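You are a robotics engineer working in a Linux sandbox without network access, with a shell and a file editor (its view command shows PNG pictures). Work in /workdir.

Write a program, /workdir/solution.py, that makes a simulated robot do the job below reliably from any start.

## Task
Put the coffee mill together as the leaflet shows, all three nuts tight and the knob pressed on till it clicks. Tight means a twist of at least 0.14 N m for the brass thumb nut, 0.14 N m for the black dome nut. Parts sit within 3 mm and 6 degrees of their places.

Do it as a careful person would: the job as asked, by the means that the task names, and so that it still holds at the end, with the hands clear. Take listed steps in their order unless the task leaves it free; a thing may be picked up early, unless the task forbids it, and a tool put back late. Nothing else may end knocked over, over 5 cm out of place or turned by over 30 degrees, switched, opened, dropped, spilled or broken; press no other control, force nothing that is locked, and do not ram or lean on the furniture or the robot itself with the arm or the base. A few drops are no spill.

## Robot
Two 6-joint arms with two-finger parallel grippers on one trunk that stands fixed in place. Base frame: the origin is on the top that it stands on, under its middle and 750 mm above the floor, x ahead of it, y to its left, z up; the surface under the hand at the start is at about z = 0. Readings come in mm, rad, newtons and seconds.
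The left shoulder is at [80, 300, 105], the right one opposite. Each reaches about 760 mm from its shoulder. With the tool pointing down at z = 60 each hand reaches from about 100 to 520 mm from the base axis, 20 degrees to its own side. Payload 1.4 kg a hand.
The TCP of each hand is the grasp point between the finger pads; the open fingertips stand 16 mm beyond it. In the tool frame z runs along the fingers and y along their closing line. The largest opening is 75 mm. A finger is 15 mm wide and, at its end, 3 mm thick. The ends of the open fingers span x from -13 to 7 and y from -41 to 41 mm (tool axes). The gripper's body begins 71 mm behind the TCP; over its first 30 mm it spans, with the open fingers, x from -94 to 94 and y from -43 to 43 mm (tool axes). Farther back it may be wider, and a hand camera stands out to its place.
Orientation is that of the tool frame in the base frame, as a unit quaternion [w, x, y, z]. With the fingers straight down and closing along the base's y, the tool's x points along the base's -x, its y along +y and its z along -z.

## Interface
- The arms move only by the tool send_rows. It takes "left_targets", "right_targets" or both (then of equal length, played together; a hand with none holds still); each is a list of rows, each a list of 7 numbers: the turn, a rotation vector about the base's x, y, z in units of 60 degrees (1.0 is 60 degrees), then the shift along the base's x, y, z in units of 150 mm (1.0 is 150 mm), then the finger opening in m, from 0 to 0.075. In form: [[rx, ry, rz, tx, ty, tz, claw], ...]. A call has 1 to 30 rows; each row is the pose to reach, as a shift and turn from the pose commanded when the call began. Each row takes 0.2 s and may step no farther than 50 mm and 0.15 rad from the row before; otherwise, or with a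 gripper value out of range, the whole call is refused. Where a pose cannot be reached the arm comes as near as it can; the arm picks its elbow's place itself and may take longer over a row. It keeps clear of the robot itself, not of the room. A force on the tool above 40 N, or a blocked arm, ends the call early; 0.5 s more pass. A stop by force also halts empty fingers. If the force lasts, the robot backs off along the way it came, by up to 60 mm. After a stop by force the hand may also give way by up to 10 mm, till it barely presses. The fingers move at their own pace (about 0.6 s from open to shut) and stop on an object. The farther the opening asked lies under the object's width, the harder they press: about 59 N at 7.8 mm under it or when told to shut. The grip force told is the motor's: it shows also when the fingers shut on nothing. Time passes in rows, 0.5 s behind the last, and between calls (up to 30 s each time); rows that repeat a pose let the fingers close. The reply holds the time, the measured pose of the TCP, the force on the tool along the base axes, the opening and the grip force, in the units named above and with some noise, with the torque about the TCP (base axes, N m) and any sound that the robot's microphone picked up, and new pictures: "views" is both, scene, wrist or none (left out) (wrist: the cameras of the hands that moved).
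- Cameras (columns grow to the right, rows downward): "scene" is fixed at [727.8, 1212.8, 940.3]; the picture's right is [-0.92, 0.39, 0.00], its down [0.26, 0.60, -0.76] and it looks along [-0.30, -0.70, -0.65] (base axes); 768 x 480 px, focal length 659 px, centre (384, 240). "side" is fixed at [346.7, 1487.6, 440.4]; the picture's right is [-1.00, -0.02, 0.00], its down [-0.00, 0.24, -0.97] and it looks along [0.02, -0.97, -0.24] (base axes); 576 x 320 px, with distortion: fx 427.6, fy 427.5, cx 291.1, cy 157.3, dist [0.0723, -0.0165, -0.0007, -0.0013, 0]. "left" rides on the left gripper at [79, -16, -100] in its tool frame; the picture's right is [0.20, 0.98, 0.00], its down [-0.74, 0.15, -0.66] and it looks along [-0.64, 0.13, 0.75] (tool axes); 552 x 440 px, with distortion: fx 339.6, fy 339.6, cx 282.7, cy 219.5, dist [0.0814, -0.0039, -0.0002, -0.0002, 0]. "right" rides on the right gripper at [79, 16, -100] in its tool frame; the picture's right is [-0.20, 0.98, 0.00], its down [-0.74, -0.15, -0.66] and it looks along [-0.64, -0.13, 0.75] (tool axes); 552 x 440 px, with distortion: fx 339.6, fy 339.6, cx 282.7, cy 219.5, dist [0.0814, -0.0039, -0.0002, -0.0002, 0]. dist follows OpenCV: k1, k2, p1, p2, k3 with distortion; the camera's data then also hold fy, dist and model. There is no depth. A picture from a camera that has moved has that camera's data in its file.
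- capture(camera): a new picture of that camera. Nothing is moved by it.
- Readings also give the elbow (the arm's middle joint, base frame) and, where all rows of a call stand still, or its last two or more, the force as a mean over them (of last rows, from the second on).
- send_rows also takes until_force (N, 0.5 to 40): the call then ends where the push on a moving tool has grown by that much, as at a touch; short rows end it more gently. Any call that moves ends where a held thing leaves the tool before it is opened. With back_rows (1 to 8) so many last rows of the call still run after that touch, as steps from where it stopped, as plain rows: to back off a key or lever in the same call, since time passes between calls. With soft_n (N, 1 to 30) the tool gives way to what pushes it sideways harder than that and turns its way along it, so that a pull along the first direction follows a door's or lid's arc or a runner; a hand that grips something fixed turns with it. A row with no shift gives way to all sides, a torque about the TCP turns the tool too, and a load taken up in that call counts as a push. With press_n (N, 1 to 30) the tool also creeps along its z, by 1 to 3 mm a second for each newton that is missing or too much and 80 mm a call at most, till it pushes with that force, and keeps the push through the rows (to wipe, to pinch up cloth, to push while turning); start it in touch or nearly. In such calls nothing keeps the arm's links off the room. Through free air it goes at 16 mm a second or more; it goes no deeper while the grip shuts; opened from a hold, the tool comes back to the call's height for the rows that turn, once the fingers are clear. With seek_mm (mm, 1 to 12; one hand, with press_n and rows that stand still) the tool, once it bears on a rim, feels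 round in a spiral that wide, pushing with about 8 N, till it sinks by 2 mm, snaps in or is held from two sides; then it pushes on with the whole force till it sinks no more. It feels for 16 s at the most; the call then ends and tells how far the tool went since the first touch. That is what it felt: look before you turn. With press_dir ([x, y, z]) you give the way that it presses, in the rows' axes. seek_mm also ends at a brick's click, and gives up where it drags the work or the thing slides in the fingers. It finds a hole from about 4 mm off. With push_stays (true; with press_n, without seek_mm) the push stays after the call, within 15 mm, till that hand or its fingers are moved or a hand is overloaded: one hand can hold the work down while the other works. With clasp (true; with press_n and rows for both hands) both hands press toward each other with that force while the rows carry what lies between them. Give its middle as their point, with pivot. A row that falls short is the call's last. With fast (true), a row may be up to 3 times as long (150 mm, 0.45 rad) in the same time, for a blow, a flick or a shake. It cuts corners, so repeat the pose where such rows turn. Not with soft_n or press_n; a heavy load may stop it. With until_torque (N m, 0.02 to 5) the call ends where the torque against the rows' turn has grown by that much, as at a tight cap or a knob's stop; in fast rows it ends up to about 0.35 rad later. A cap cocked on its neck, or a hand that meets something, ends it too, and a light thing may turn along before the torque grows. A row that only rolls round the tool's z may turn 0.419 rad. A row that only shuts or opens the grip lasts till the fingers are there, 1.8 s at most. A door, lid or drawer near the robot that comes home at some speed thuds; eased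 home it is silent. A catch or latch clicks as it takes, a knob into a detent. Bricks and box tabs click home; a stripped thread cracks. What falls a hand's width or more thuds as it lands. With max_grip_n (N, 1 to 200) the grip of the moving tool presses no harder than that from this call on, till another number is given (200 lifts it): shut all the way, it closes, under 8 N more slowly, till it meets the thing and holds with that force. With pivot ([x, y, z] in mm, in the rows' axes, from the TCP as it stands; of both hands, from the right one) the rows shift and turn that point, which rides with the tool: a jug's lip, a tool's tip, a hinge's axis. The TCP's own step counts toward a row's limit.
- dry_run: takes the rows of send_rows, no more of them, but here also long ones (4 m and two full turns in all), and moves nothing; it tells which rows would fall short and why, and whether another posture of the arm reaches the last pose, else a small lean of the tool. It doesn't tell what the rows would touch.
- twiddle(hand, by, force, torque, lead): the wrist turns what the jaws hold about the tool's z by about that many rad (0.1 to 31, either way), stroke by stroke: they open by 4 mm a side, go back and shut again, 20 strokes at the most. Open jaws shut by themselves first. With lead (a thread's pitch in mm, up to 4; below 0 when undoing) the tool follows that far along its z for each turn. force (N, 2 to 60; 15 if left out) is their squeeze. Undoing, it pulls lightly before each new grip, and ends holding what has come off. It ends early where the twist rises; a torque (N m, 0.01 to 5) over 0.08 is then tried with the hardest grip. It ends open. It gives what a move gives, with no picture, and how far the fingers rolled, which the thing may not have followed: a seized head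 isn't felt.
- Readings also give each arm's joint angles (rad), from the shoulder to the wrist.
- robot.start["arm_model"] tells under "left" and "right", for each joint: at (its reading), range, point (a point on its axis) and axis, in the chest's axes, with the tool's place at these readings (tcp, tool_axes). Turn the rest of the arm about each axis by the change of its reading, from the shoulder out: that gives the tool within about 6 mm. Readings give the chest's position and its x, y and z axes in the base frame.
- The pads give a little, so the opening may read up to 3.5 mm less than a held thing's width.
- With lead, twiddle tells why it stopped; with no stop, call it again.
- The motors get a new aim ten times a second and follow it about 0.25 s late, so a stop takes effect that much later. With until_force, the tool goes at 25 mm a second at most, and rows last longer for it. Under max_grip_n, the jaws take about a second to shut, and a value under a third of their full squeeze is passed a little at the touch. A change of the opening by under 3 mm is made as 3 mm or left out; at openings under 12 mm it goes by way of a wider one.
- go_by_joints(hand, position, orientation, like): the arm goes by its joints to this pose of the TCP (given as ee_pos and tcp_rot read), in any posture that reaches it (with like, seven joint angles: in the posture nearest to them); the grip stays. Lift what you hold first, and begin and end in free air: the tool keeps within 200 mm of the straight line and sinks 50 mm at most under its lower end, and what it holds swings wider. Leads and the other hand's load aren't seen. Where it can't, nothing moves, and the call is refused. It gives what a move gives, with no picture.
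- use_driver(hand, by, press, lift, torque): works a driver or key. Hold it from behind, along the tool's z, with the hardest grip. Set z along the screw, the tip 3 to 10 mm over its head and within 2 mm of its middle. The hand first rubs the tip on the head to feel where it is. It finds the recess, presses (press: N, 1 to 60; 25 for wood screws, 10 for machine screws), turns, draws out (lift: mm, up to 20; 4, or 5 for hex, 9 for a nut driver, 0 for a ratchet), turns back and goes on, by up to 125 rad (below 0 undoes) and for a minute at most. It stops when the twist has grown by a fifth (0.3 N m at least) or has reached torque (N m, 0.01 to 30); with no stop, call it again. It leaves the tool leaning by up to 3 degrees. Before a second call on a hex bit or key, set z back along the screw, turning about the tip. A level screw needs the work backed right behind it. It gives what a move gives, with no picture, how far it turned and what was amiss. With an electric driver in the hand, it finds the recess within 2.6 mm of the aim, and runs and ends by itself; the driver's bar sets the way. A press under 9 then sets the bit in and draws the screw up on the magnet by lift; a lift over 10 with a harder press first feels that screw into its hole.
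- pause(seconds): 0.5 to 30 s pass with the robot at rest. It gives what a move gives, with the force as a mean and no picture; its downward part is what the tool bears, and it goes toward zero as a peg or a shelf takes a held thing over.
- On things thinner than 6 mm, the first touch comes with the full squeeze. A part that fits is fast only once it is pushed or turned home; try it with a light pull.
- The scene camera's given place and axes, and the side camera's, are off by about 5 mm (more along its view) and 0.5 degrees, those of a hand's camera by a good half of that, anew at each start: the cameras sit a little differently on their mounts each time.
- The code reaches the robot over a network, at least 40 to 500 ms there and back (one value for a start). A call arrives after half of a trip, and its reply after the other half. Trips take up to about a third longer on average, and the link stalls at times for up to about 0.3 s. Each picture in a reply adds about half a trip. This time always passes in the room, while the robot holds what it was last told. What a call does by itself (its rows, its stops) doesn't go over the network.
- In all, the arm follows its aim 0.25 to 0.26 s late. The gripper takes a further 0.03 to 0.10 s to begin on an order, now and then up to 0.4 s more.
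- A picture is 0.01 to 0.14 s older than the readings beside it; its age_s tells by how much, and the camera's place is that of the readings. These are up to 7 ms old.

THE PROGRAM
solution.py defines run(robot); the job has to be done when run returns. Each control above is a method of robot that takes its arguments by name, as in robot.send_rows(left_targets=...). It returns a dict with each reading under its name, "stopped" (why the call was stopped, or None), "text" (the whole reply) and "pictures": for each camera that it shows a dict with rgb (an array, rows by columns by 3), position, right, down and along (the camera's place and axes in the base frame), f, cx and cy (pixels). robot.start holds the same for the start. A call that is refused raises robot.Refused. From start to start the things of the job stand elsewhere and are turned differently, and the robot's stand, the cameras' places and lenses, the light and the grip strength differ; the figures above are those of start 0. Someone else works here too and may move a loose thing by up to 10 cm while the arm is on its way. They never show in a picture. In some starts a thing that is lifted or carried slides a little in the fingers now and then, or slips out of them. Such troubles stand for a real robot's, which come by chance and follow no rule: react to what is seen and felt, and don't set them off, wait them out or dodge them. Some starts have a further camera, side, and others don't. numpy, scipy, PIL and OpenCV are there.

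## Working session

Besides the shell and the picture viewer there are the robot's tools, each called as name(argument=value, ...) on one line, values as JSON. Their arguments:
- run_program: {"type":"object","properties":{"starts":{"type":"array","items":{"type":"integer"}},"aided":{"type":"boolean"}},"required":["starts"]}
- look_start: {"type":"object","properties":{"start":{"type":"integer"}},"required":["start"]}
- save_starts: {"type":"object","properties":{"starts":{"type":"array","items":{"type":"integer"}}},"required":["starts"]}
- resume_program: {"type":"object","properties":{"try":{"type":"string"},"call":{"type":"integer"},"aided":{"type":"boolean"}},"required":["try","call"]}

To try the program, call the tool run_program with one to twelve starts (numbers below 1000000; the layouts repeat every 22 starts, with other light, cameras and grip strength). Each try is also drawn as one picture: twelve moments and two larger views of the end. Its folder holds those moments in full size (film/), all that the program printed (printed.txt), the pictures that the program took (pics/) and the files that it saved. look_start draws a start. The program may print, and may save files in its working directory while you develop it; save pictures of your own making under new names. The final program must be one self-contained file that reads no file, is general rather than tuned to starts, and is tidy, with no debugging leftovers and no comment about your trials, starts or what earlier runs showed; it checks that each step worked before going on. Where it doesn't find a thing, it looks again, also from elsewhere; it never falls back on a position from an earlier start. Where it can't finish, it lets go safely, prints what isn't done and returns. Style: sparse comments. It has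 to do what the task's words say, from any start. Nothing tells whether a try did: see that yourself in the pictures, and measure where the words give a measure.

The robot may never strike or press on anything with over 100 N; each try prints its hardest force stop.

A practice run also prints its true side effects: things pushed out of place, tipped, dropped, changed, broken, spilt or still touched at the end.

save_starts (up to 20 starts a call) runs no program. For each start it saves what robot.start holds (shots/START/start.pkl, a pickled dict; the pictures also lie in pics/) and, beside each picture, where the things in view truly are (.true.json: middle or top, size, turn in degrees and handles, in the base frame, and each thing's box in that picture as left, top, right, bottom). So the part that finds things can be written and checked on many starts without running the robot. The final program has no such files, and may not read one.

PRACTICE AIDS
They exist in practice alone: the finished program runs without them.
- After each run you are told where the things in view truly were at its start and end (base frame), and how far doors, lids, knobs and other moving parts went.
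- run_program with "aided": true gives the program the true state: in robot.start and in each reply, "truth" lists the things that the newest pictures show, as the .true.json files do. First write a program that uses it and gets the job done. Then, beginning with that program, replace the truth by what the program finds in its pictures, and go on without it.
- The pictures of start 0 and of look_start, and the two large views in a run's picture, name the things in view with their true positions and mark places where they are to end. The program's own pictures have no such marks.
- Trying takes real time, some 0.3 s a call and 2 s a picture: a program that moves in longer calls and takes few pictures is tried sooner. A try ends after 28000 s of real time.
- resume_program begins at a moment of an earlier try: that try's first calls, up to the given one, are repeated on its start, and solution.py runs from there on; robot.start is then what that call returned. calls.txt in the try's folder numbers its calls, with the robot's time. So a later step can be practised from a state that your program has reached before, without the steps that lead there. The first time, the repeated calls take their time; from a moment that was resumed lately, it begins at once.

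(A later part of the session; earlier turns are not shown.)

```bash
cd /workdir; cat src/25_parts.py src/30_vision.py src/40_belief.py
```

```text
# ---------------------------------------------------------------- the kit, each part upright with its foot at z = 0

STUD = 51.3
STUD_TOP = 93.0
PLATE = 76.0
POCKET = 62.0
FRONT = -65.0
SILL = 9.5
EAR = 4.5
CRANK = 85.0
SPINDLE_TOP = 105.0
FORWARD = pose(R=rx(PI / 2))
DIAGONAL = flat(0, 0, PI / 4)
BOARD = pose((0, -95, 0), rx(60 * DEG))


def kit():
    studs = [flat(s * STUD, s * STUD) for s in (1, -1)]
    body = [prism(rounded(65.1, 65.1, 8.1), POCKET, PLATE), box(-65, 65, FRONT, 65, SILL, 54.2),
            prism(rounded(68.1, 68.1, 4.7, 2), 54.2, POCKET), box(-69.9, 69.9, FRONT, 69.9, 0, SILL),
            box(-46.2, 46.2, FRONT, 46, SILL, 54.2, True), prism(circle(21.9, 16), POCKET, PLATE, True),
            box(-27.6, 27.6, -4.85, 4.85, POCKET, PLATE, True), rod(4.5, 54.2, POCKET, True),
            box(7.5, 16.8, -9.1, 9.1, 54.2, POCKET, True), box(-16.8, -7.5, -9.1, 9.1, 54.2, POCKET, True)]
    body += [rod(2.7, PLATE, STUD_TOP, frame=at) for at in studs]
    drawer = [box(-44.45, 44.45, 0, 107.35, 0, 35.6), box(-39.6, 39.6, 0, 102.45, 4.2, 35.6, True),
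              box(-51.75, 51.75, -7.9, 0, 0, 41.5),
              lathe([(4, 7.9), (4, 19.1), (8.8, 21.1), (8.8, 26.3), (5.5, 28.6)], frame=pose((0, 0, 21.3)) @ FORWARD)]
    ring = [rod(20.85, 0, 21.7, n=40), box(-26.5, 26.5, -4.1, 4.1, 0, 11.5), lathe([(13.4, 0), (16.3, 21.7)], True)]
    spindle = [rod(4, -8, 0), lathe([(12.1, 0), (12.4, 5.9), (6.5, 20.4)]), rod(4.92, 20.4, 84),
               box(-3.35, 3.35, -3.35, 3.35, 84, 92.4), rod(2.75, 92.4, SPINDLE_TOP)]
    block = [prism(rounded(35, 35, 6, 3), 0, 14)]
    ear = [(30, -14.2), *circle(12.1, 12, 72.55, 0, -PI / 2)[:7], (30, 14.2)]
    hopper = [rod(33.7, 0, EAR, n=20), prism(np.vstack([ear, np.negative(ear)]), 0, EAR, frame=DIAGONAL),
              lathe([(27, EAR), (27, 12.2), (40.1, 35.9), (40.1, 45.8)]), rod(22, 0, 10.3, True),
              lathe([(17.1, 10.3), (37, 35.9), (37, 45.8)], True), box(-37.8, 37.8, -2.1, 2.1, 37.7, 45.8),
              rod(9.4, 36.5, 45.8), rod(5.7, 36.5, 45.8, True)]
    hopper += [rod(3.9, 0, EAR, True, at) for at in studs]
    nut = [rod(6.8, 0, 5), rod(10.6, 5, 14.7), rod(3.7, 0, 14.7, True)]
    lid = [lathe([(41.1, 0), (41.1, 2.7), (14.95, 5.4), (14.95, 13.6)]), rod(5.2, 0, 13.6, True)]
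    wheel = [rod(19.45, 0, 9.6, n=40), rod(5.6, 0, 9.6, True)]
    crank = [rod(11.75, 0, 7.4, n=14), rod(8.9, 0, 7.4, frame=flat(CRANK, 0), n=14), box(0, CRANK, -7, 7, 0, 7.4),
             rod(2.95, 7.4, 23.2, frame=flat(CRANK, 0)), box(-4, 4, -4, 4, 0, 7.4, True)]
    dome = [lathe([(10.75, 0), (10.75, 12.3), (9, 16.4), (5.1, 19.2), (0.5, 20)])]
    knob = [lathe([(9.9, 0), (9.9, 18.4), (14.4, 26.7), (13.9, 31.5), (12.6, 34.4), (6.9, 38.4), (0.5, 40)]),
            rod(3.5, 0, 16, True)]
    wedge = prism([(-95, 0), (56.5, 262.5), (96.5, 0)], -212, 212, frame=pose(R=np.eye(3)[[2, 0, 1]]))
    easel = Solid([wedge], 6, 6, rough=8)
    easel.keep_edges(np.minimum(easel.N1[:, 1], easel.N2[:, 1]) < -0.5)
    sweep = Solid([rod(CRANK + 9, -13, 24), rod(CRANK - 6, 7.5, 30, True)], 20, 2)
    return {"body": Solid(body, 2, 1.5, crisp=0.8), "drawer": Solid(drawer, 2, 1.5, crisp=0.85), "sweep": sweep,
            "ring": Solid(ring, turns=2, tilts=(0, 90, 180), roll=90),
            "spindle": Solid(spindle, 1, 0.8, turns=4, crisp=0.8, tilts=(95.3,)),
            "block": Solid(block, 2, 1.5, turns=4),
            "hopper": Solid(hopper, 1.6, 1.2, turns=2, crisp=0.9, tilts=(0, 79), roll=45),
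            "nut": Solid(nut, 1, 0.8, turns=0, crisp=0.8, tilts=(0, 52.8, 90, 180)), "lid": Solid(lid, turns=0),
            "wheel": Solid(wheel, turns=0, crisp=0.7), "crank": Solid(crank, crisp=0.9), "easel": easel,
            "dome": Solid(dome, 1, 0.8, turns=0, tilts=(0, 90)), "knob": Solid(knob, turns=0, tilts=(80.4, 0))}


# ---------------------------------------------------------------- the gripper, in tool axes

TIP = 15.0
PAD = vec(-1.5, 0, 11)
OPEN = 75.0
FINGER = [(-75, 5.6, 3.95, 23, -64), (-63.5, 5.7, 3.05, 22.9, -48.7), (-30.8, 5.8, 0.95, 7.25, -11.2),
          (-5.4, 5.9, -0.5, 2.6, 14.7)]
SLIDE = (-94, 6, -48, 48, -95, -62)


def finger(side, width=0.0):
    sections = [(x0, x1, *sorted((side * y0, side * y1)), z) for x0, x1, y0, y1, z in FINGER]
    return loft(sections, frame=pose((0, side * width / 2, 0)))


def finger_skin():
    x0, x1, y0, y1, z = np.array(FINGER).T
    points = []
    for level in (14.7, 12, 8, 4, 0, -5, -11, -18, -26, -35, -45, -55):
        a, b, c, d = (np.interp(level, z, v) for v in (x0, x1, y0, y1))
        points += [(x, y, level) for x in np.linspace(a, b, 4 if level > 5 else 6) for y in (c, d)]
    return np.array(points)


# ---------------------------------------------------------------- pictures

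FAINT = 0.018
TINT_SPREAD = vec(0.025, 0.13, 0.25)


class Picture:
    def __init__(self, data):
        self.rgb = np.ascontiguousarray(data["rgb"])
        self.size = self.rgb.shape[1::-1]
        self.focal = vec(data["f"], data.get("fy", data["f"]))
        self.centre = vec(data["cx"], data["cy"])
        self.dist = np.array(data.get("dist", np.zeros(5)), float)
        u, _, v = np.linalg.svd(np.array([data["right"], data["down"], data["along"]], float).T)
        self.given = pose(data["position"], u @ v)

    @property
    @functools.lru_cache(1)
    def tone(self):
        return cv2.GaussianBlur(np.log(self.rgb.astype(np.float32) + 24), (0, 0), 0.6)

    @property
    @functools.lru_cache(1)
    def tints(self):
        """How green, warm and bright each pixel is."""
        r, g, b = np.moveaxis(self.tone, 2, 0)
        return np.dstack([g - (r + b) / 2, r - b, (r + g + b) / 3]) / TINT_SPREAD.astype(np.float32)

    def project(self, P):
        x = P[..., :2] / np.maximum(P[..., 2:], 1.0)
        r2 = np.minimum(np.sum(x * x, -1, keepdims=True), 2.0)
        return x * (1 + r2 * (self.dist[0] + r2 * self.dist[1])) * self.focal + self.centre

    def rays(self, uv):
        x = y = (np.asarray(uv, float) - self.centre) / self.focal
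        for _ in range(4):
            r2 = np.sum(x * x, -1, keepdims=True)
            x = y / (1 + r2 * (self.dist[0] + r2 * self.dist[1]))
        return unit(np.concatenate([x, np.ones_like(x[..., :1])], -1))

    def within(self, uv, margin=3):
        return np.all((uv > margin) & (uv < np.array(self.size) - 1 - margin), -1)

    def sample(self, image, uv):
        grid = uv.reshape(len(uv), -1, 2).astype(np.float32)
        out = cv2.remap(image, grid, None, cv2.INTER_LINEAR, borderMode=cv2.BORDER_REPLICATE)
        return out.reshape(uv.shape[:-1] + image.shape[2:])

    @functools.lru_cache(1)
    def edges(self):
        """For each of 12 directions, how clearly each pixel is on an edge of that direction (0 to 127)."""
        gx, gy = (cv2.Sobel(self.tone, -1, i, 1 - i, scale=1 / 8) for i in (1, 0))
        xx, yy, xy = (cv2.GaussianBlur((a * b).mean(2), (0, 0), 0.6) for a, b in ((gx, gx), (gy, gy), (gx, gy)))
        power, angle = np.hypot(xx - yy, 2 * xy), 0.5 * np.arctan2(2 * xy, xx - yy)
        crest = np.minimum(power / (cv2.dilate(power, np.ones((3, 3))) + 1e-9), 1)
        strength = 127 * power / (power + FAINT ** 2) * crest
        return [np.rint(strength * np.exp(-(wrap(angle - k * PI / 12, PI) / 0.27) ** 2)).astype(np.uint8)
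                for k in range(12)]

    @functools.lru_cache(5)
    def edge_maps(self, slack):
        """For each direction, how much nearer a pixel is to an edge of that direction than to others."""
        disc = cv2.getStructuringElement(cv2.MORPH_ELLIPSE, (2 * slack + 1,) * 2)
        near = np.array([cv2.GaussianBlur(cv2.dilate(m, disc), (0, 0), 0.4 + 0.5 * slack) for m in self.edges()])
        return near.view(np.int8) - np.rint(0.8 * near.mean(0)).astype(np.int8)


class Outline:
    """The visible edge points of a solid that lies at pose T in a picture's camera axes."""

    def __init__(self, pic, solid, T, screens=(), most=500):
        k, rim = solid.outline(inv(T)[:3, 3])
        self.pic, self.P, self.T = pic, solid.P[k], solid.T[k]
        uv, _, scale = self.place(T)
        weight = solid.length[k] * scale * np.where(rim, 1.0, 0.6)
        self.whole = weight.sum()
        C = apply(T, self.P)
        keep = np.flatnonzero(pic.within(uv) & (C[:, 2] > 20) & (scale > 0.15 * pic.focal[0] / C[:, 2]))
        for other, at, grow in screens:
            back = inv(at)
            keep = keep[~other.hides(apply(back, C[keep]), back[:3, 3], grow)]
        skip = max(1, -(-len(keep) // most))
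        keep = keep[::skip]
        self.index, self.P, self.T, self.weight = k[keep], self.P[keep], self.T[keep], weight[keep] * skip
        self.shown = self.weight.sum()

    def place(self, T):
        C = apply(T, self.P)
        uv = self.pic.project(C)
        along = (self.pic.project(C + 0.1 * self.T @ T[:3, :3].T) - uv) * 10
        return uv, unit(along)[:, ::-1] * [1, -1], np.linalg.norm(along, axis=1)

    def slide(self, T, reach, slack):
        """How well the outline meets edges for every shift of up to `reach` pixels."""
        uv, normal, _ = self.place(T)
        maps = self.pic.edge_maps(slack)
        bins = np.round(np.arctan2(normal[:, 1], normal[:, 0]) * 12 / PI).astype(int) % 12
        n, (w, h) = 2 * reach + 1, self.pic.size
        score = np.zeros((n, n), np.float32)
        for (u, v), b, weight in zip(np.round(uv).astype(int) - reach, bins, self.weight):
            u0, v0, u1, v1 = max(u, 0), max(v, 0), min(u + n, w), min(v + n, h)
            if u1 > u0 and v1 > v0:
                score[v0 - v:v1 - v, u0 - u:u1 - u] += maps[b, v0:v1, u0:u1] * np.float32(weight)
        return score / max(127 * self.shown, 1e-6)

    def edges_near(self, uv, normal, reach):
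        """Offsets and strengths of the edges that cross each point's normal."""
        s = np.arange(-reach - 1, reach + 1.01, 0.5)
        side = normal[:, ::-1] * [1, -1]
        lines = [self.pic.sample(self.pic.tone, (uv + side * t)[:, None] + normal[:, None] * s[:, None])
                 for t in (-1.5, 0, 1.5)]
        line = sum(lines) / 3
        g = np.sqrt(np.mean((line[:, 2:] - line[:, :-2]) ** 2, 2))
        askew = np.sqrt(np.mean((lines[2] - lines[0]) ** 2, 2))[:, 2:-2] / 3
        a, b, c = g[:, :-2], g[:, 1:-1], g[:, 2:]
        peak = (b >= a) & (b > c)
        offset = s[2:-2] + 0.25 * (a - c) / np.minimum(a - 2 * b + c, -1e-9) * peak
        return offset, peak * b ** 2 / (b ** 2 + FAINT ** 2) * np.exp(-(askew / (0.45 * b + 0.004)) ** 2)

    def equations(self, T, width):
        """Jacobian, offsets and weights of the points against their best edges."""
        uv, normal, _ = self.place(T)
        offset, strength = self.edges_near(uv, normal, math.ceil(2.5 * width))
        liking = strength * np.exp(-0.5 * (offset / width) ** 2)
        best = liking.argmax(1)[:, None]
        offset, liking = (np.take_along_axis(a, best, 1)[:, 0] for a in (offset, liking))
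        C = apply(T, self.P)
        g = np.stack([np.sum((self.pic.project(C + 0.05 * a) - uv) * normal, 1) * 20 for a in T[:3, :3].T], 1)
        return np.hstack([g, np.cross(self.P, g)]), offset, liking


class Fit:
    """A solid's pose in camera axes, refined on the edges from a start pose under a prior."""

    def __init__(self, pic, solid, start, prior, cov, screens=(), widths=(4, 2.5, 1.5, 1.0)):
        self.solid, self.focal = solid, pic.focal[0]
        self.T, self.score, self.shown, self.part, self.info = start, 0.0, 0.0, 0.0, np.zeros((6, 6))
        self.surprise = 0.0
        stiff = np.linalg.inv(cov)
        for n, width in enumerate(widths):
            if n % 2 == 0:
                self.outline = line = Outline(pic, solid, self.T, screens)
                if len(line.P) < 6:
                    return
            for _ in range(3):
                J, offset, liking = line.equations(self.T, width)
                w = line.weight * liking / (liking + 0.15) / (12 * (0.4 * width) ** 2)
                self.info, pull = J.T @ (J * w[:, None]), J.T @ (w * offset)
                d = np.linalg.solve(self.info + stiff, pull + stiff @ twist(self.T, prior))
                self.T, self.pull = step(self.T, d), pull - self.info @ d
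        self.score = float(line.weight @ liking / line.shown)
        self.shown, self.part = line.shown, min(1.0, line.shown / line.whole)
        d = twist(prior, self.T)
        self.surprise = float(d @ stiff @ d)

    def blunted(self):
        """The fit's information and pull, allowing for the flaws of model and lens."""
        centre, shape = self.outline.P.mean(0), np.cov(self.outline.P.T)
        middle = apply(self.T, centre)
        far, ray, rough = norm(middle), self.T[:3, :3].T @ unit(middle), self.solid.rough
        sizes, axes = np.linalg.eigh(np.trace(shape) * np.eye(3) - shape)
        sizes = 2 * np.sqrt(np.abs(sizes)) + 1
        flaws = 0.002 + (0.15 + 0.2 * far / self.focal) / sizes * np.sqrt(sizes[1] / sizes) + rough / 4 * DEG
        cov = spread(0.08 + 0.25 * far / self.focal + rough, 0)
        cov[:3, :3] += np.outer(ray, ray) * (far * flaws[1]) ** 2
        cov[3:, 3:] = axes * flaws ** 2 @ axes.T
        cov = about(centre, cov)
        cov[5, 5] += 1e3 * (self.solid.turns == 0)
        soften = np.linalg.inv(np.eye(6) + self.info @ cov)
        info = soften @ self.info
        return (info + info.T) / 2, soften @ self.pull


def peaks(score, count, apart=3):
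    top = score >= cv2.dilate(score, np.ones((2 * apart + 1,) * 2))
    v, u = np.nonzero(top)
    order = np.argsort(-score[v, u])[:count]
    return [(score[v[i], u[i]], vec(u[i], v[i]) - len(score) // 2) for i in order]


def locate(pic, solid, T, cov, screens, rng):
    """The best fit of a solid that is expected at T, with this covariance; None where it is out of sight."""
    middle = apply(T, solid.middle)
    if middle[2] < 20:
        return None
    screens = [(other, at, grow) for other, at, grow in screens if overlaps(solid, T, other, at)]
    line = Outline(pic, solid, T, screens, 200)
    if len(line.P) < 8 or line.shown < 0.12 * line.whole:
        return None
    P = line.P[::max(1, len(line.P) // 20)]
    uv = pic.project(apply(T, P))
    J = np.stack([(pic.project(apply(step(T, 1e-3 * a), P)) - uv) * 1e3 for a in np.eye(6)], 2)
    H = J.mean(0)
    S = H @ cov @ H.T + np.eye(2)
    gain = cov @ H.T @ np.linalg.inv(S)
    rest = cov - gain @ H @ cov
    blur = math.sqrt(np.einsum("nij,jk,nik->", J, rest, J) / len(P))
    reach = min(70, math.ceil(3 * math.sqrt(np.linalg.eigvalsh(S)[1])))
    values, axes = np.linalg.eigh(rest)
    starts = []
    for k in range(min(24, 1 + int(max(blur - 2, 0) ** 2))):
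        d = axes @ (np.sqrt(np.maximum(values, 0)) * rng.normal(size=6)) * (k > 0)
        line = Outline(pic, solid, step(T, d), screens, 150) if k else line
        for score, shift in peaks(line.slide(step(T, d), reach, 1 if blur < 1.5 else 2), 3):
            starts.append((score - 0.006 * shift @ np.linalg.solve(S, shift), step(T, d + gain @ shift)))
    starts.sort(key=lambda s: -s[0])
    starts = [T] + [start for score, start in starts[:4] if score > 0.7 * starts[0][0]]
    widths = (4, 2.5, 1.5, 1.0) if blur > 1.5 else (2.5, 1.5, 1.2, 1.0)
    fits = [f for f in (Fit(pic, solid, start, T, cov, screens, widths) for start in starts) if f.shown]
    return max(fits, key=lambda f: f.score - 0.004 * f.surprise, default=None)


def overlaps(solid, T, other, at):
    a, b = apply(T, solid.middle), apply(at, other.middle)
    if norm(b) - other.radius > norm(a) + solid.radius:
        return False
    span = sum(math.asin(min(1, r / norm(c))) if r < norm(c) else PI for r, c in ((solid.radius, a), (other.radius, b)))
    return math.acos(min(1, max(-1, unit(a) @ unit(b)))) < span


# ---------------------------------------------------------------- what is believed, and how surely

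NODES = 35


def surprise(cov, miss, info, pull):
    """How unlikely a measurement is that misses a pose of this covariance by a twist."""
    g = pull + info @ miss
    return float(g @ np.linalg.pinv(info + info @ cov @ info, 1e-12, True) @ g)


class Uncertain:
    """A pose together with how it depends on the errors of all nodes."""

    def __init__(self, T, J=None):
        self.T, self.J = T, np.zeros((6, 6 * NODES)) if J is None else J

    def __matmul__(self, other):
        if isinstance(other, Uncertain):
            return Uncertain(self.T @ other.T, adjoint(inv(other.T)) @ self.J + other.J)
        return Uncertain(self.T @ other, adjoint(inv(other)) @ self.J)

    def inverse(self):
        return Uncertain(inv(self.T), -adjoint(self.T) @ self.J)


class Node:
    def __init__(self, index):
        self.at, self.T, self.total = slice(6 * index, 6 * index + 6), np.eye(4), np.zeros(6)

    def value(self):
        U = Uncertain(self.T)
        U.J[:, self.at] = np.eye(6)
        return U


class Belief:
    """A Kalman filter over poses: the links of both arms, the cameras and all things."""

    def __init__(self):
        self.nodes, self.cov = [], np.zeros((6 * NODES, 6 * NODES))

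    def add(self, cov, T=None):
        node = Node(len(self.nodes))
        self.nodes.append(node)
        self.reset(node, node.T if T is None else T, cov)
        return node

    def reset(self, node, T, cov):
        self.assign(node, Uncertain(T))
        self.loosen(node, cov)

    def assign(self, node, U):
        rows = U.J @ self.cov
        node.T, self.cov[node.at], self.cov[:, node.at] = U.T, rows, rows.T
        self.cov[node.at, node.at] = rows @ U.J.T

    def loosen(self, node, cov):
        self.cov[node.at, node.at] += cov

    def fade(self, node, keep, cov):
        U = node.value()
        self.assign(node, Uncertain(step(np.eye(4), keep * twist(np.eye(4), node.T)), keep * U.J))
        self.loosen(node, (1 - keep ** 2) * cov)

    def spread(self, U):
        return U.J @ self.cov @ U.J.T

    def update(self, U, T, info, pull=0.0):
        """Take in that U was measured as T, with this information matrix."""
        across = self.cov @ U.J.T
        gain = across @ np.linalg.inv(np.eye(6) + info @ U.J @ across)
        change = gain @ (pull + info @ twist(U.T, T))
        self.cov -= gain @ info @ across.T
        self.cov = (self.cov + self.cov.T) / 2
        for node in self.nodes:
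            node.T, node.total = step(node.T, change[node.at]), node.total + change[node.at]

    def tell(self, U, T, mm, deg):
        self.update(U, T, np.diag(1 / np.diag(spread(mm, deg))))
```

```bash
cd /workdir; cat src/50_arm.py
```

```text
# ---------------------------------------------------------------- the arms

DOWN = np.diag([-1.0, 1.0, -1.0])
UPPER, FORE, CROOK = 264.03, math.hypot(244.98, 60.03), math.atan2(60.03, 244.98)
FLANGE = pose((-44, 0, -166.3), DOWN)
STIFFNESS = vec(80, 80, 80, 10.5, 10.5, 10) * 1000
FRICTION = vec(2, 3, 4, 4, 4, 5) / 1000
LEVER = vec(350, 350, 350, 240, 170, 90)
WANDER = about((0, 0, -80), spread(0.9, 0.25))
FREE = np.inf
RAISED = vec(0, -0.42, 1.3, 1.4, 0, 0)


class Stuck(Exception):
    """A step could not be done."""


def links(q):
    a, b, c, d = rz(q[0]), ry(q[1]), ry(q[2] - PI / 2), ry(q[3] - PI / 2)
    return [pose(a[:, 0] * 20, a), pose(b[:, 2] * UPPER, b), pose(c @ (244.98, 0, 60.03), c), pose(d[:, 2] * -74, d),
            pose(R=rx(q[4])), pose(R=rz(q[5])) @ FLANGE]


def sag_terms(q):
    """Rows of: link, axis and how much of each unknown sag this posture brings about."""
    lean, fore = q[1] + q[2] + q[3] - PI, math.sin(q[1] + q[2] - CROOK)
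    return [(0, 2, q[0]), (1, 1, math.sin(q[1])), (1, 1, fore), (2, 1, fore), (3, 1, math.sin(lean)),
            (4, 0, math.cos(lean) * math.sin(q[4]))]


def hand_turn(heading, lean=0.0, bank=0.0):
    """Tool axes for fingers that point down, leant forward along the heading and banked across it."""
    return rz(heading) @ ry(-lean) @ rz(bank) @ DOWN


def quaternion_turn(q):
    return Rotation.from_quat(np.roll(q, -1)).as_matrix()


class Arm:
    """One arm. Joint values q are as read; poses are where the tool truly is believed to be."""

    def __init__(self, robot, name, belief):
        self.robot, self.name, self.belief = robot, name, belief
        self.side = 1 if name == "left" else -1
        start = robot.start
        model = start["arm_model"][name]
        self.base = pose(np.add(start["chest position"], [*model["point"][0][:2], 0]).round())
        self.lo, self.hi = np.sort([self.from_readings(v) for v in np.transpose(model["range"])], 0)
        self.lo[2] = CROOK + 0.12
        self.errors = [belief.add(spread(mm, deg)) for mm, deg in (
            ((7, 7, 3), (0.5, 0.8, 1.3)), ((4, 1, 2), (0.3, 1.3, 0.3)), (2, (0.3, 1.3, 0.3)),
            ((3, 1, 2), (0.3, 2.2, 0.3)), (1.5, (2.2, 0.3, 0.3)), (1, (0.3, 0.3, 2.2)), ((1.5, 1.5, 3), 0.3))]
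        self.sag = belief.add(spread(vec(0.25, 0.6, 0.5) * DEG, (0.5, 0.6, 0.6)))
        self.wander = belief.add(WANDER)
        self.read(start)
        self.aim, self.bias, self.visited, self.opening = self.q, np.zeros(6), self.q, OPEN
        self.held, self.held_width, self.load, self.heard = None, 0.0, 0.0, ""
        self.rest = RAISED + vec(1.1 if name == "left" else -0.5, 0, 0, 0, 0, 0)
        mount = inv(self.forward(self.q)) @ Picture(start["pictures"][name]).given
        self.mount = belief.add(spread((1.9, 1.9, 3.5), 0.35), mount)

    def from_readings(self, j):
        return vec(-self.side * j[0], j[1], j[3], j[4], self.side * (j[5] - PI / 2), self.side * j[6])

    def read(self, reply):
        q = self.from_readings(reply[self.name + "_joint angles"])
        J = self.jacobian(q)[:3]
        miss = np.subtract(reply[self.name + "_ee_pos"], self.forward(q)[:3, 3])
        self.q = q + J.T @ np.linalg.solve(J @ J.T + 1e4 * np.eye(3), miss)
        self.width, self.squeeze = reply[self.name + "_width"], reply[self.name + "_grip_force"]
        self.force = np.array(reply.get(self.name + "_mean force", reply[self.name + "_force"]))
        self.torque = np.array(reply[self.name + "_torque"])

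    def frames(self, q, corrected=False):
        T, out = self.base, []
        bend = np.zeros((7, 3))
        if corrected:
            for (link, axis, share), size in zip(sag_terms(q), self.sag.total):
                bend[link, axis] += share * size
        for k, link in enumerate(links(q) + [np.eye(4)]):
            if corrected:
                T = T @ self.errors[k].T @ pose(R=rot(bend[k])) if k < 5 else T @ self.errors[k].T
            out.append(T)
            T = T @ link
        return out

    def forward(self, q):
        return self.frames(q)[-1]

    def jacobian(self, q, point=None):
        frames = np.array(self.frames(q))
        axes = frames[range(6), :3, (2, 1, 1, 1, 0, 2)]
        point = frames[-1, :3, 3] if point is None else point
        return np.vstack([np.cross(axes, point - frames[:6, :3, 3]).T, axes.T])

    def backward(self, T):
        """Joint values of the flawless arm for a pose, or for an array of poses."""
        M = T[..., :3, :3] * (-1, 1, -1)
        x, y, z = np.moveaxis(T[..., :3, 3] + M @ (44, 0, 166.3) - self.base[:3, 3], -1, 0)
        swing = np.arctan2(y, x)
        c, s = np.cos(swing)[..., None], np.sin(swing)[..., None]
        ahead, across = c * M[..., 0, :] + s * M[..., 1, :], c * M[..., 1, :] - s * M[..., 0, :]
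        lean = np.arctan2(ahead[..., 2], M[..., 2, 2])
        x, z = np.hypot(x, y) - 20 + 74 * np.sin(lean), z + 74 * np.cos(lean)
        far = np.clip(np.hypot(x, z), 60, UPPER + FORE - 1e-3)
        shoulder = np.arctan2(x, z) - np.arccos((UPPER ** 2 + far ** 2 - FORE ** 2) / (2 * UPPER * far))
        elbow = PI + CROOK - np.arccos((UPPER ** 2 + FORE ** 2 - far ** 2) / (2 * UPPER * FORE))
        return np.stack([swing, shoulder, elbow, lean + PI - shoulder - elbow,
                         -np.arcsin(np.clip(across[..., 2], -1, 1)), np.arctan2(across[..., 0], across[..., 1])], -1)

    def leeway(self, q):
        """How far the joints are from their limits, and the wrist from passing over the base."""
        fore = q[..., 1] + q[..., 2]
        out = UPPER * np.sin(q[..., 1]) + FORE * np.sin(fore - CROOK) + 74 * np.sin(fore + q[..., 3])
        return np.minimum(np.minimum(q - self.lo, self.hi - q).min(-1), (out - 20) / 250)

    def strain(self, q):
        """How awkward a posture is; infinite near the joints' limits."""
        leeway = self.leeway(q)
        cost = 0.15 * q[..., 5] ** 2 + 0.6 * q[..., 4] ** 2 + 0.04 / np.maximum(leeway, 0.01)
        return np.where(leeway > 0.04, cost, np.inf)

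    def place(self, q):
        return self.frames(q, True)[-1] @ self.wander.T

    def solve(self, T, margin=0.02):
        """The joint values that bring the tool to T, or None."""
        guess = T
        for n in range(3):
            q = self.backward(guess)
            if self.leeway(q) < margin - (0.2, 0.02, 0)[n]:
                return None
            if n < 2:
                guess = T @ inv(self.place(q)) @ self.forward(q)
        return q

    def nearest(self, T, within=6.0):
        """The joint values that bring the tool to T, or else within so many mm of it; or None."""
        q, limits = self.solve(T, 0.005), (self.lo + 0.006, self.hi - 0.006)
        if q is not None:
            return q
        best = least_squares(lambda v: twist(self.place(v), T) * (1, 1, 1, 80, 80, 80),
                             np.clip(self.backward(T), *limits), bounds=limits, max_nfev=15)
        return best.x if norm(best.fun) < within else None

    def tool(self):
        moved = norm((self.q - self.visited) * LEVER)
        self.belief.fade(self.wander, math.exp(-moved / 700), WANDER)
        self.visited = self.q
        frames = self.frames(self.q, True)
        U, back = Uncertain(frames[-1]), inv(frames[-1])
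        for node, T in zip(self.errors, frames):
            U.J[:, node.at] = adjoint(back @ T)
        for k, (link, axis, share) in enumerate(sag_terms(self.q)):
            U.J[:, self.sag.at.start + k] = share * U.J[:, self.errors[link].at.start + 3 + axis]
        return U @ self.wander.value()

    def camera(self):
        return self.tool() @ self.mount.value()

    @property
    def T(self):
        return self.place(self.q)

    def rows(self, aims, openings=None):
        rows, origin = [], self.forward(self.aim)
        for q, opening in zip(aims, openings or [self.opening] * len(aims)):
            T = self.forward(q)
            turn, shift = rotvec(T[:3, :3] @ origin[:3, :3].T) / (60 * DEG), (T[:3, 3] - origin[:3, 3]) / 150
            rows.append([*map(float, turn), *map(float, shift), opening / 1000])
        return {self.name + "_targets": rows}

    def allowed(self, path, opening):
        """Whether the robot's own check lets the arm through these joint values, coming from above."""
        top = RAISED + path[0] * (1, 0, 0, 0, 0, 1)
        lead_in = [*np.linspace(self.aim, top, 6)[1:], *np.linspace(top, path[0], 5)[1:-1]]
        aims = lead_in + [q + self.lead(q) for a, b in zip(path[:1] + path, path) for q in ((a + b) / 2, b)]
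        text = self.robot.dry_run(**self.rows(aims, [min(opening + 8, OPEN)] * len(aims)))["text"]
        short = re.search(r"short: row ([\d, ]+)", text)
        return not short or int(short[1].split(",")[-1]) <= len(lead_in)

    def send(self, aims, openings=None, **options):
        """Play joint aims as rows. False if the call ended early."""
        aims = [np.clip(q, self.lo + 0.004, self.hi - 0.004) for q in aims]
        reply = self.robot.send_rows(**self.rows(aims, openings), **options)
        self.read(reply)
        self.aim, self.opening = aims[-1], openings[-1] if openings else self.opening
        self.heard += reply["text"]
        whole = not reply["stopped"] and "out of reach" not in reply["text"]
        if not whole:
            self.anchor(self.q + self.lead(self.q))
        if self.held and not self.holds:
            raise Stuck(f"the {self.held.name} slipped out of the fingers")
        return whole

    @property
    def holds(self):
        return bool(self.held) and abs(self.width - self.held_width) < min(5, 0.6 * self.held_width)

    def anchor(self, q):
        """Go to joint values by an absolute command, so that the aim is known exactly."""
        q = np.clip(q, self.lo + 0.01, self.hi - 0.01)
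        T = self.forward(q)
        like = [-self.side * q[0], q[1], 0, q[2], q[3], self.side * q[4] + PI / 2, self.side * q[5]]
        turn = np.roll(Rotation.from_matrix(T[:3, :3]).as_quat(), 1)
        try:
            self.read(self.robot.go_by_joints(hand=self.name, position=T[:3, 3].tolist(), orientation=turn.tolist(),
                                              like=[float(v) for v in like]))
            self.aim = q
        except self.robot.Refused:
            self.aim = self.q

    def play(self, aims, pace=40.0, **options):
        """Go through joint aims, at most `pace` mm a row."""
        rows, q = [], self.aim
        for goal in aims:
            n = max(1, math.ceil(norm((goal - q) * LEVER) / (1.5 * pace)))
            while True:
                way = [q + (goal - q) * k / n for k in range(n + 1)]
                poses = [self.forward(v) for v in way]
                steps = np.array([twist(a, b) for a, b in zip(poses, poses[1:])])
                worst = max(np.linalg.norm(steps[:, :3], axis=1).max() / pace,
                            np.linalg.norm(steps[:, 3:], axis=1).max() / min(0.14, 0.04 + pace / 100))
                if worst <= 1:
                    break
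                n = max(n + 1, math.ceil(n * worst))
            rows, q = rows + way[1:], goal
        rows.append(rows[-1])
        return all(self.send(rows[k:k + 30], **options) for k in range(0, len(rows), 30))

    def lead(self, q):
        """How far the aim must lead the joints to bear the load."""
        return self.bias + (self.jacobian(q)[2] * self.load / STIFFNESS if self.load else 0)

    def follow(self, path, pace=40.0, **options):
        """Go through joint values, aiming past each by what friction and load hold back."""
        aims = [b + self.lead(b) + FRICTION * np.tanh((b - a) / 0.002) for a, b in zip([self.q] + path, path)]
        return self.play(aims, pace, **options)

    def straight(self, start, goal, gap, within):
        """Joint values along the straight way between two poses, or None."""
        w = rotvec(goal[:3, :3] @ start[:3, :3].T)
        d = goal[:3, 3] - start[:3, 3]
        n = max(1, math.ceil(max(norm(d), 150 * norm(w)) / gap))
        path = []
        for k in range(1, n + 1):
            path.append(self.nearest(pose(start[:3, 3] + d * k / n, rot(w * k / n) @ start[:3, :3]), within))
            if path[-1] is None:
                return None
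        return path

    def line(self, goal, pace=12.0, within=6.0):
        path = self.straight(self.T, goal, max(pace, 6.0) * 0.95, within)
        if path is None:
            raise Stuck(f"the {self.name} hand cannot reach")
        return self.follow(path, pace)

    def miss(self, goal, point):
        return apply(goal, point) - apply(self.T, point)

    def settle(self, goal, within=0.5, point=(0, 0, 10), tries=3, counts=(1, 1, 1)):
        """Nudge the aim till a point of the tool is where the goal has it, along the axes that count."""
        for _ in range(tries):
            q = self.nearest(goal, 3)
            if q is None or norm(self.miss(goal, point) * counts) < within and norm(twist(self.T, goal)[3:]) < 0.02:
                return
            error = np.clip(q - self.q, -0.03, 0.03)
            lead = np.clip(self.aim - self.q, -0.05, 0.05)
            wanted = self.bias + 0.7 * FRICTION * np.tanh(error / 0.001)
            lead = np.where((wanted - lead) * error > 0, wanted, lead)
            if not self.play([self.q + lead + 0.8 * error]):
                return
            self.bias = np.clip(self.bias + 0.15 * (self.aim - self.q - self.bias), -0.03, 0.03)

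    def yielded(self, q, force, point):
        """How far the aim must lead the joints to press with this force at a point of the tool."""
        return force @ self.jacobian(q, apply(self.forward(q), point))[:3] / STIFFNESS

    def jaws(self, opening, force=200):
        self.send([self.aim] * 4, [float(min(max(opening, 0.0), OPEN))] * 4, max_grip_n=force)
```

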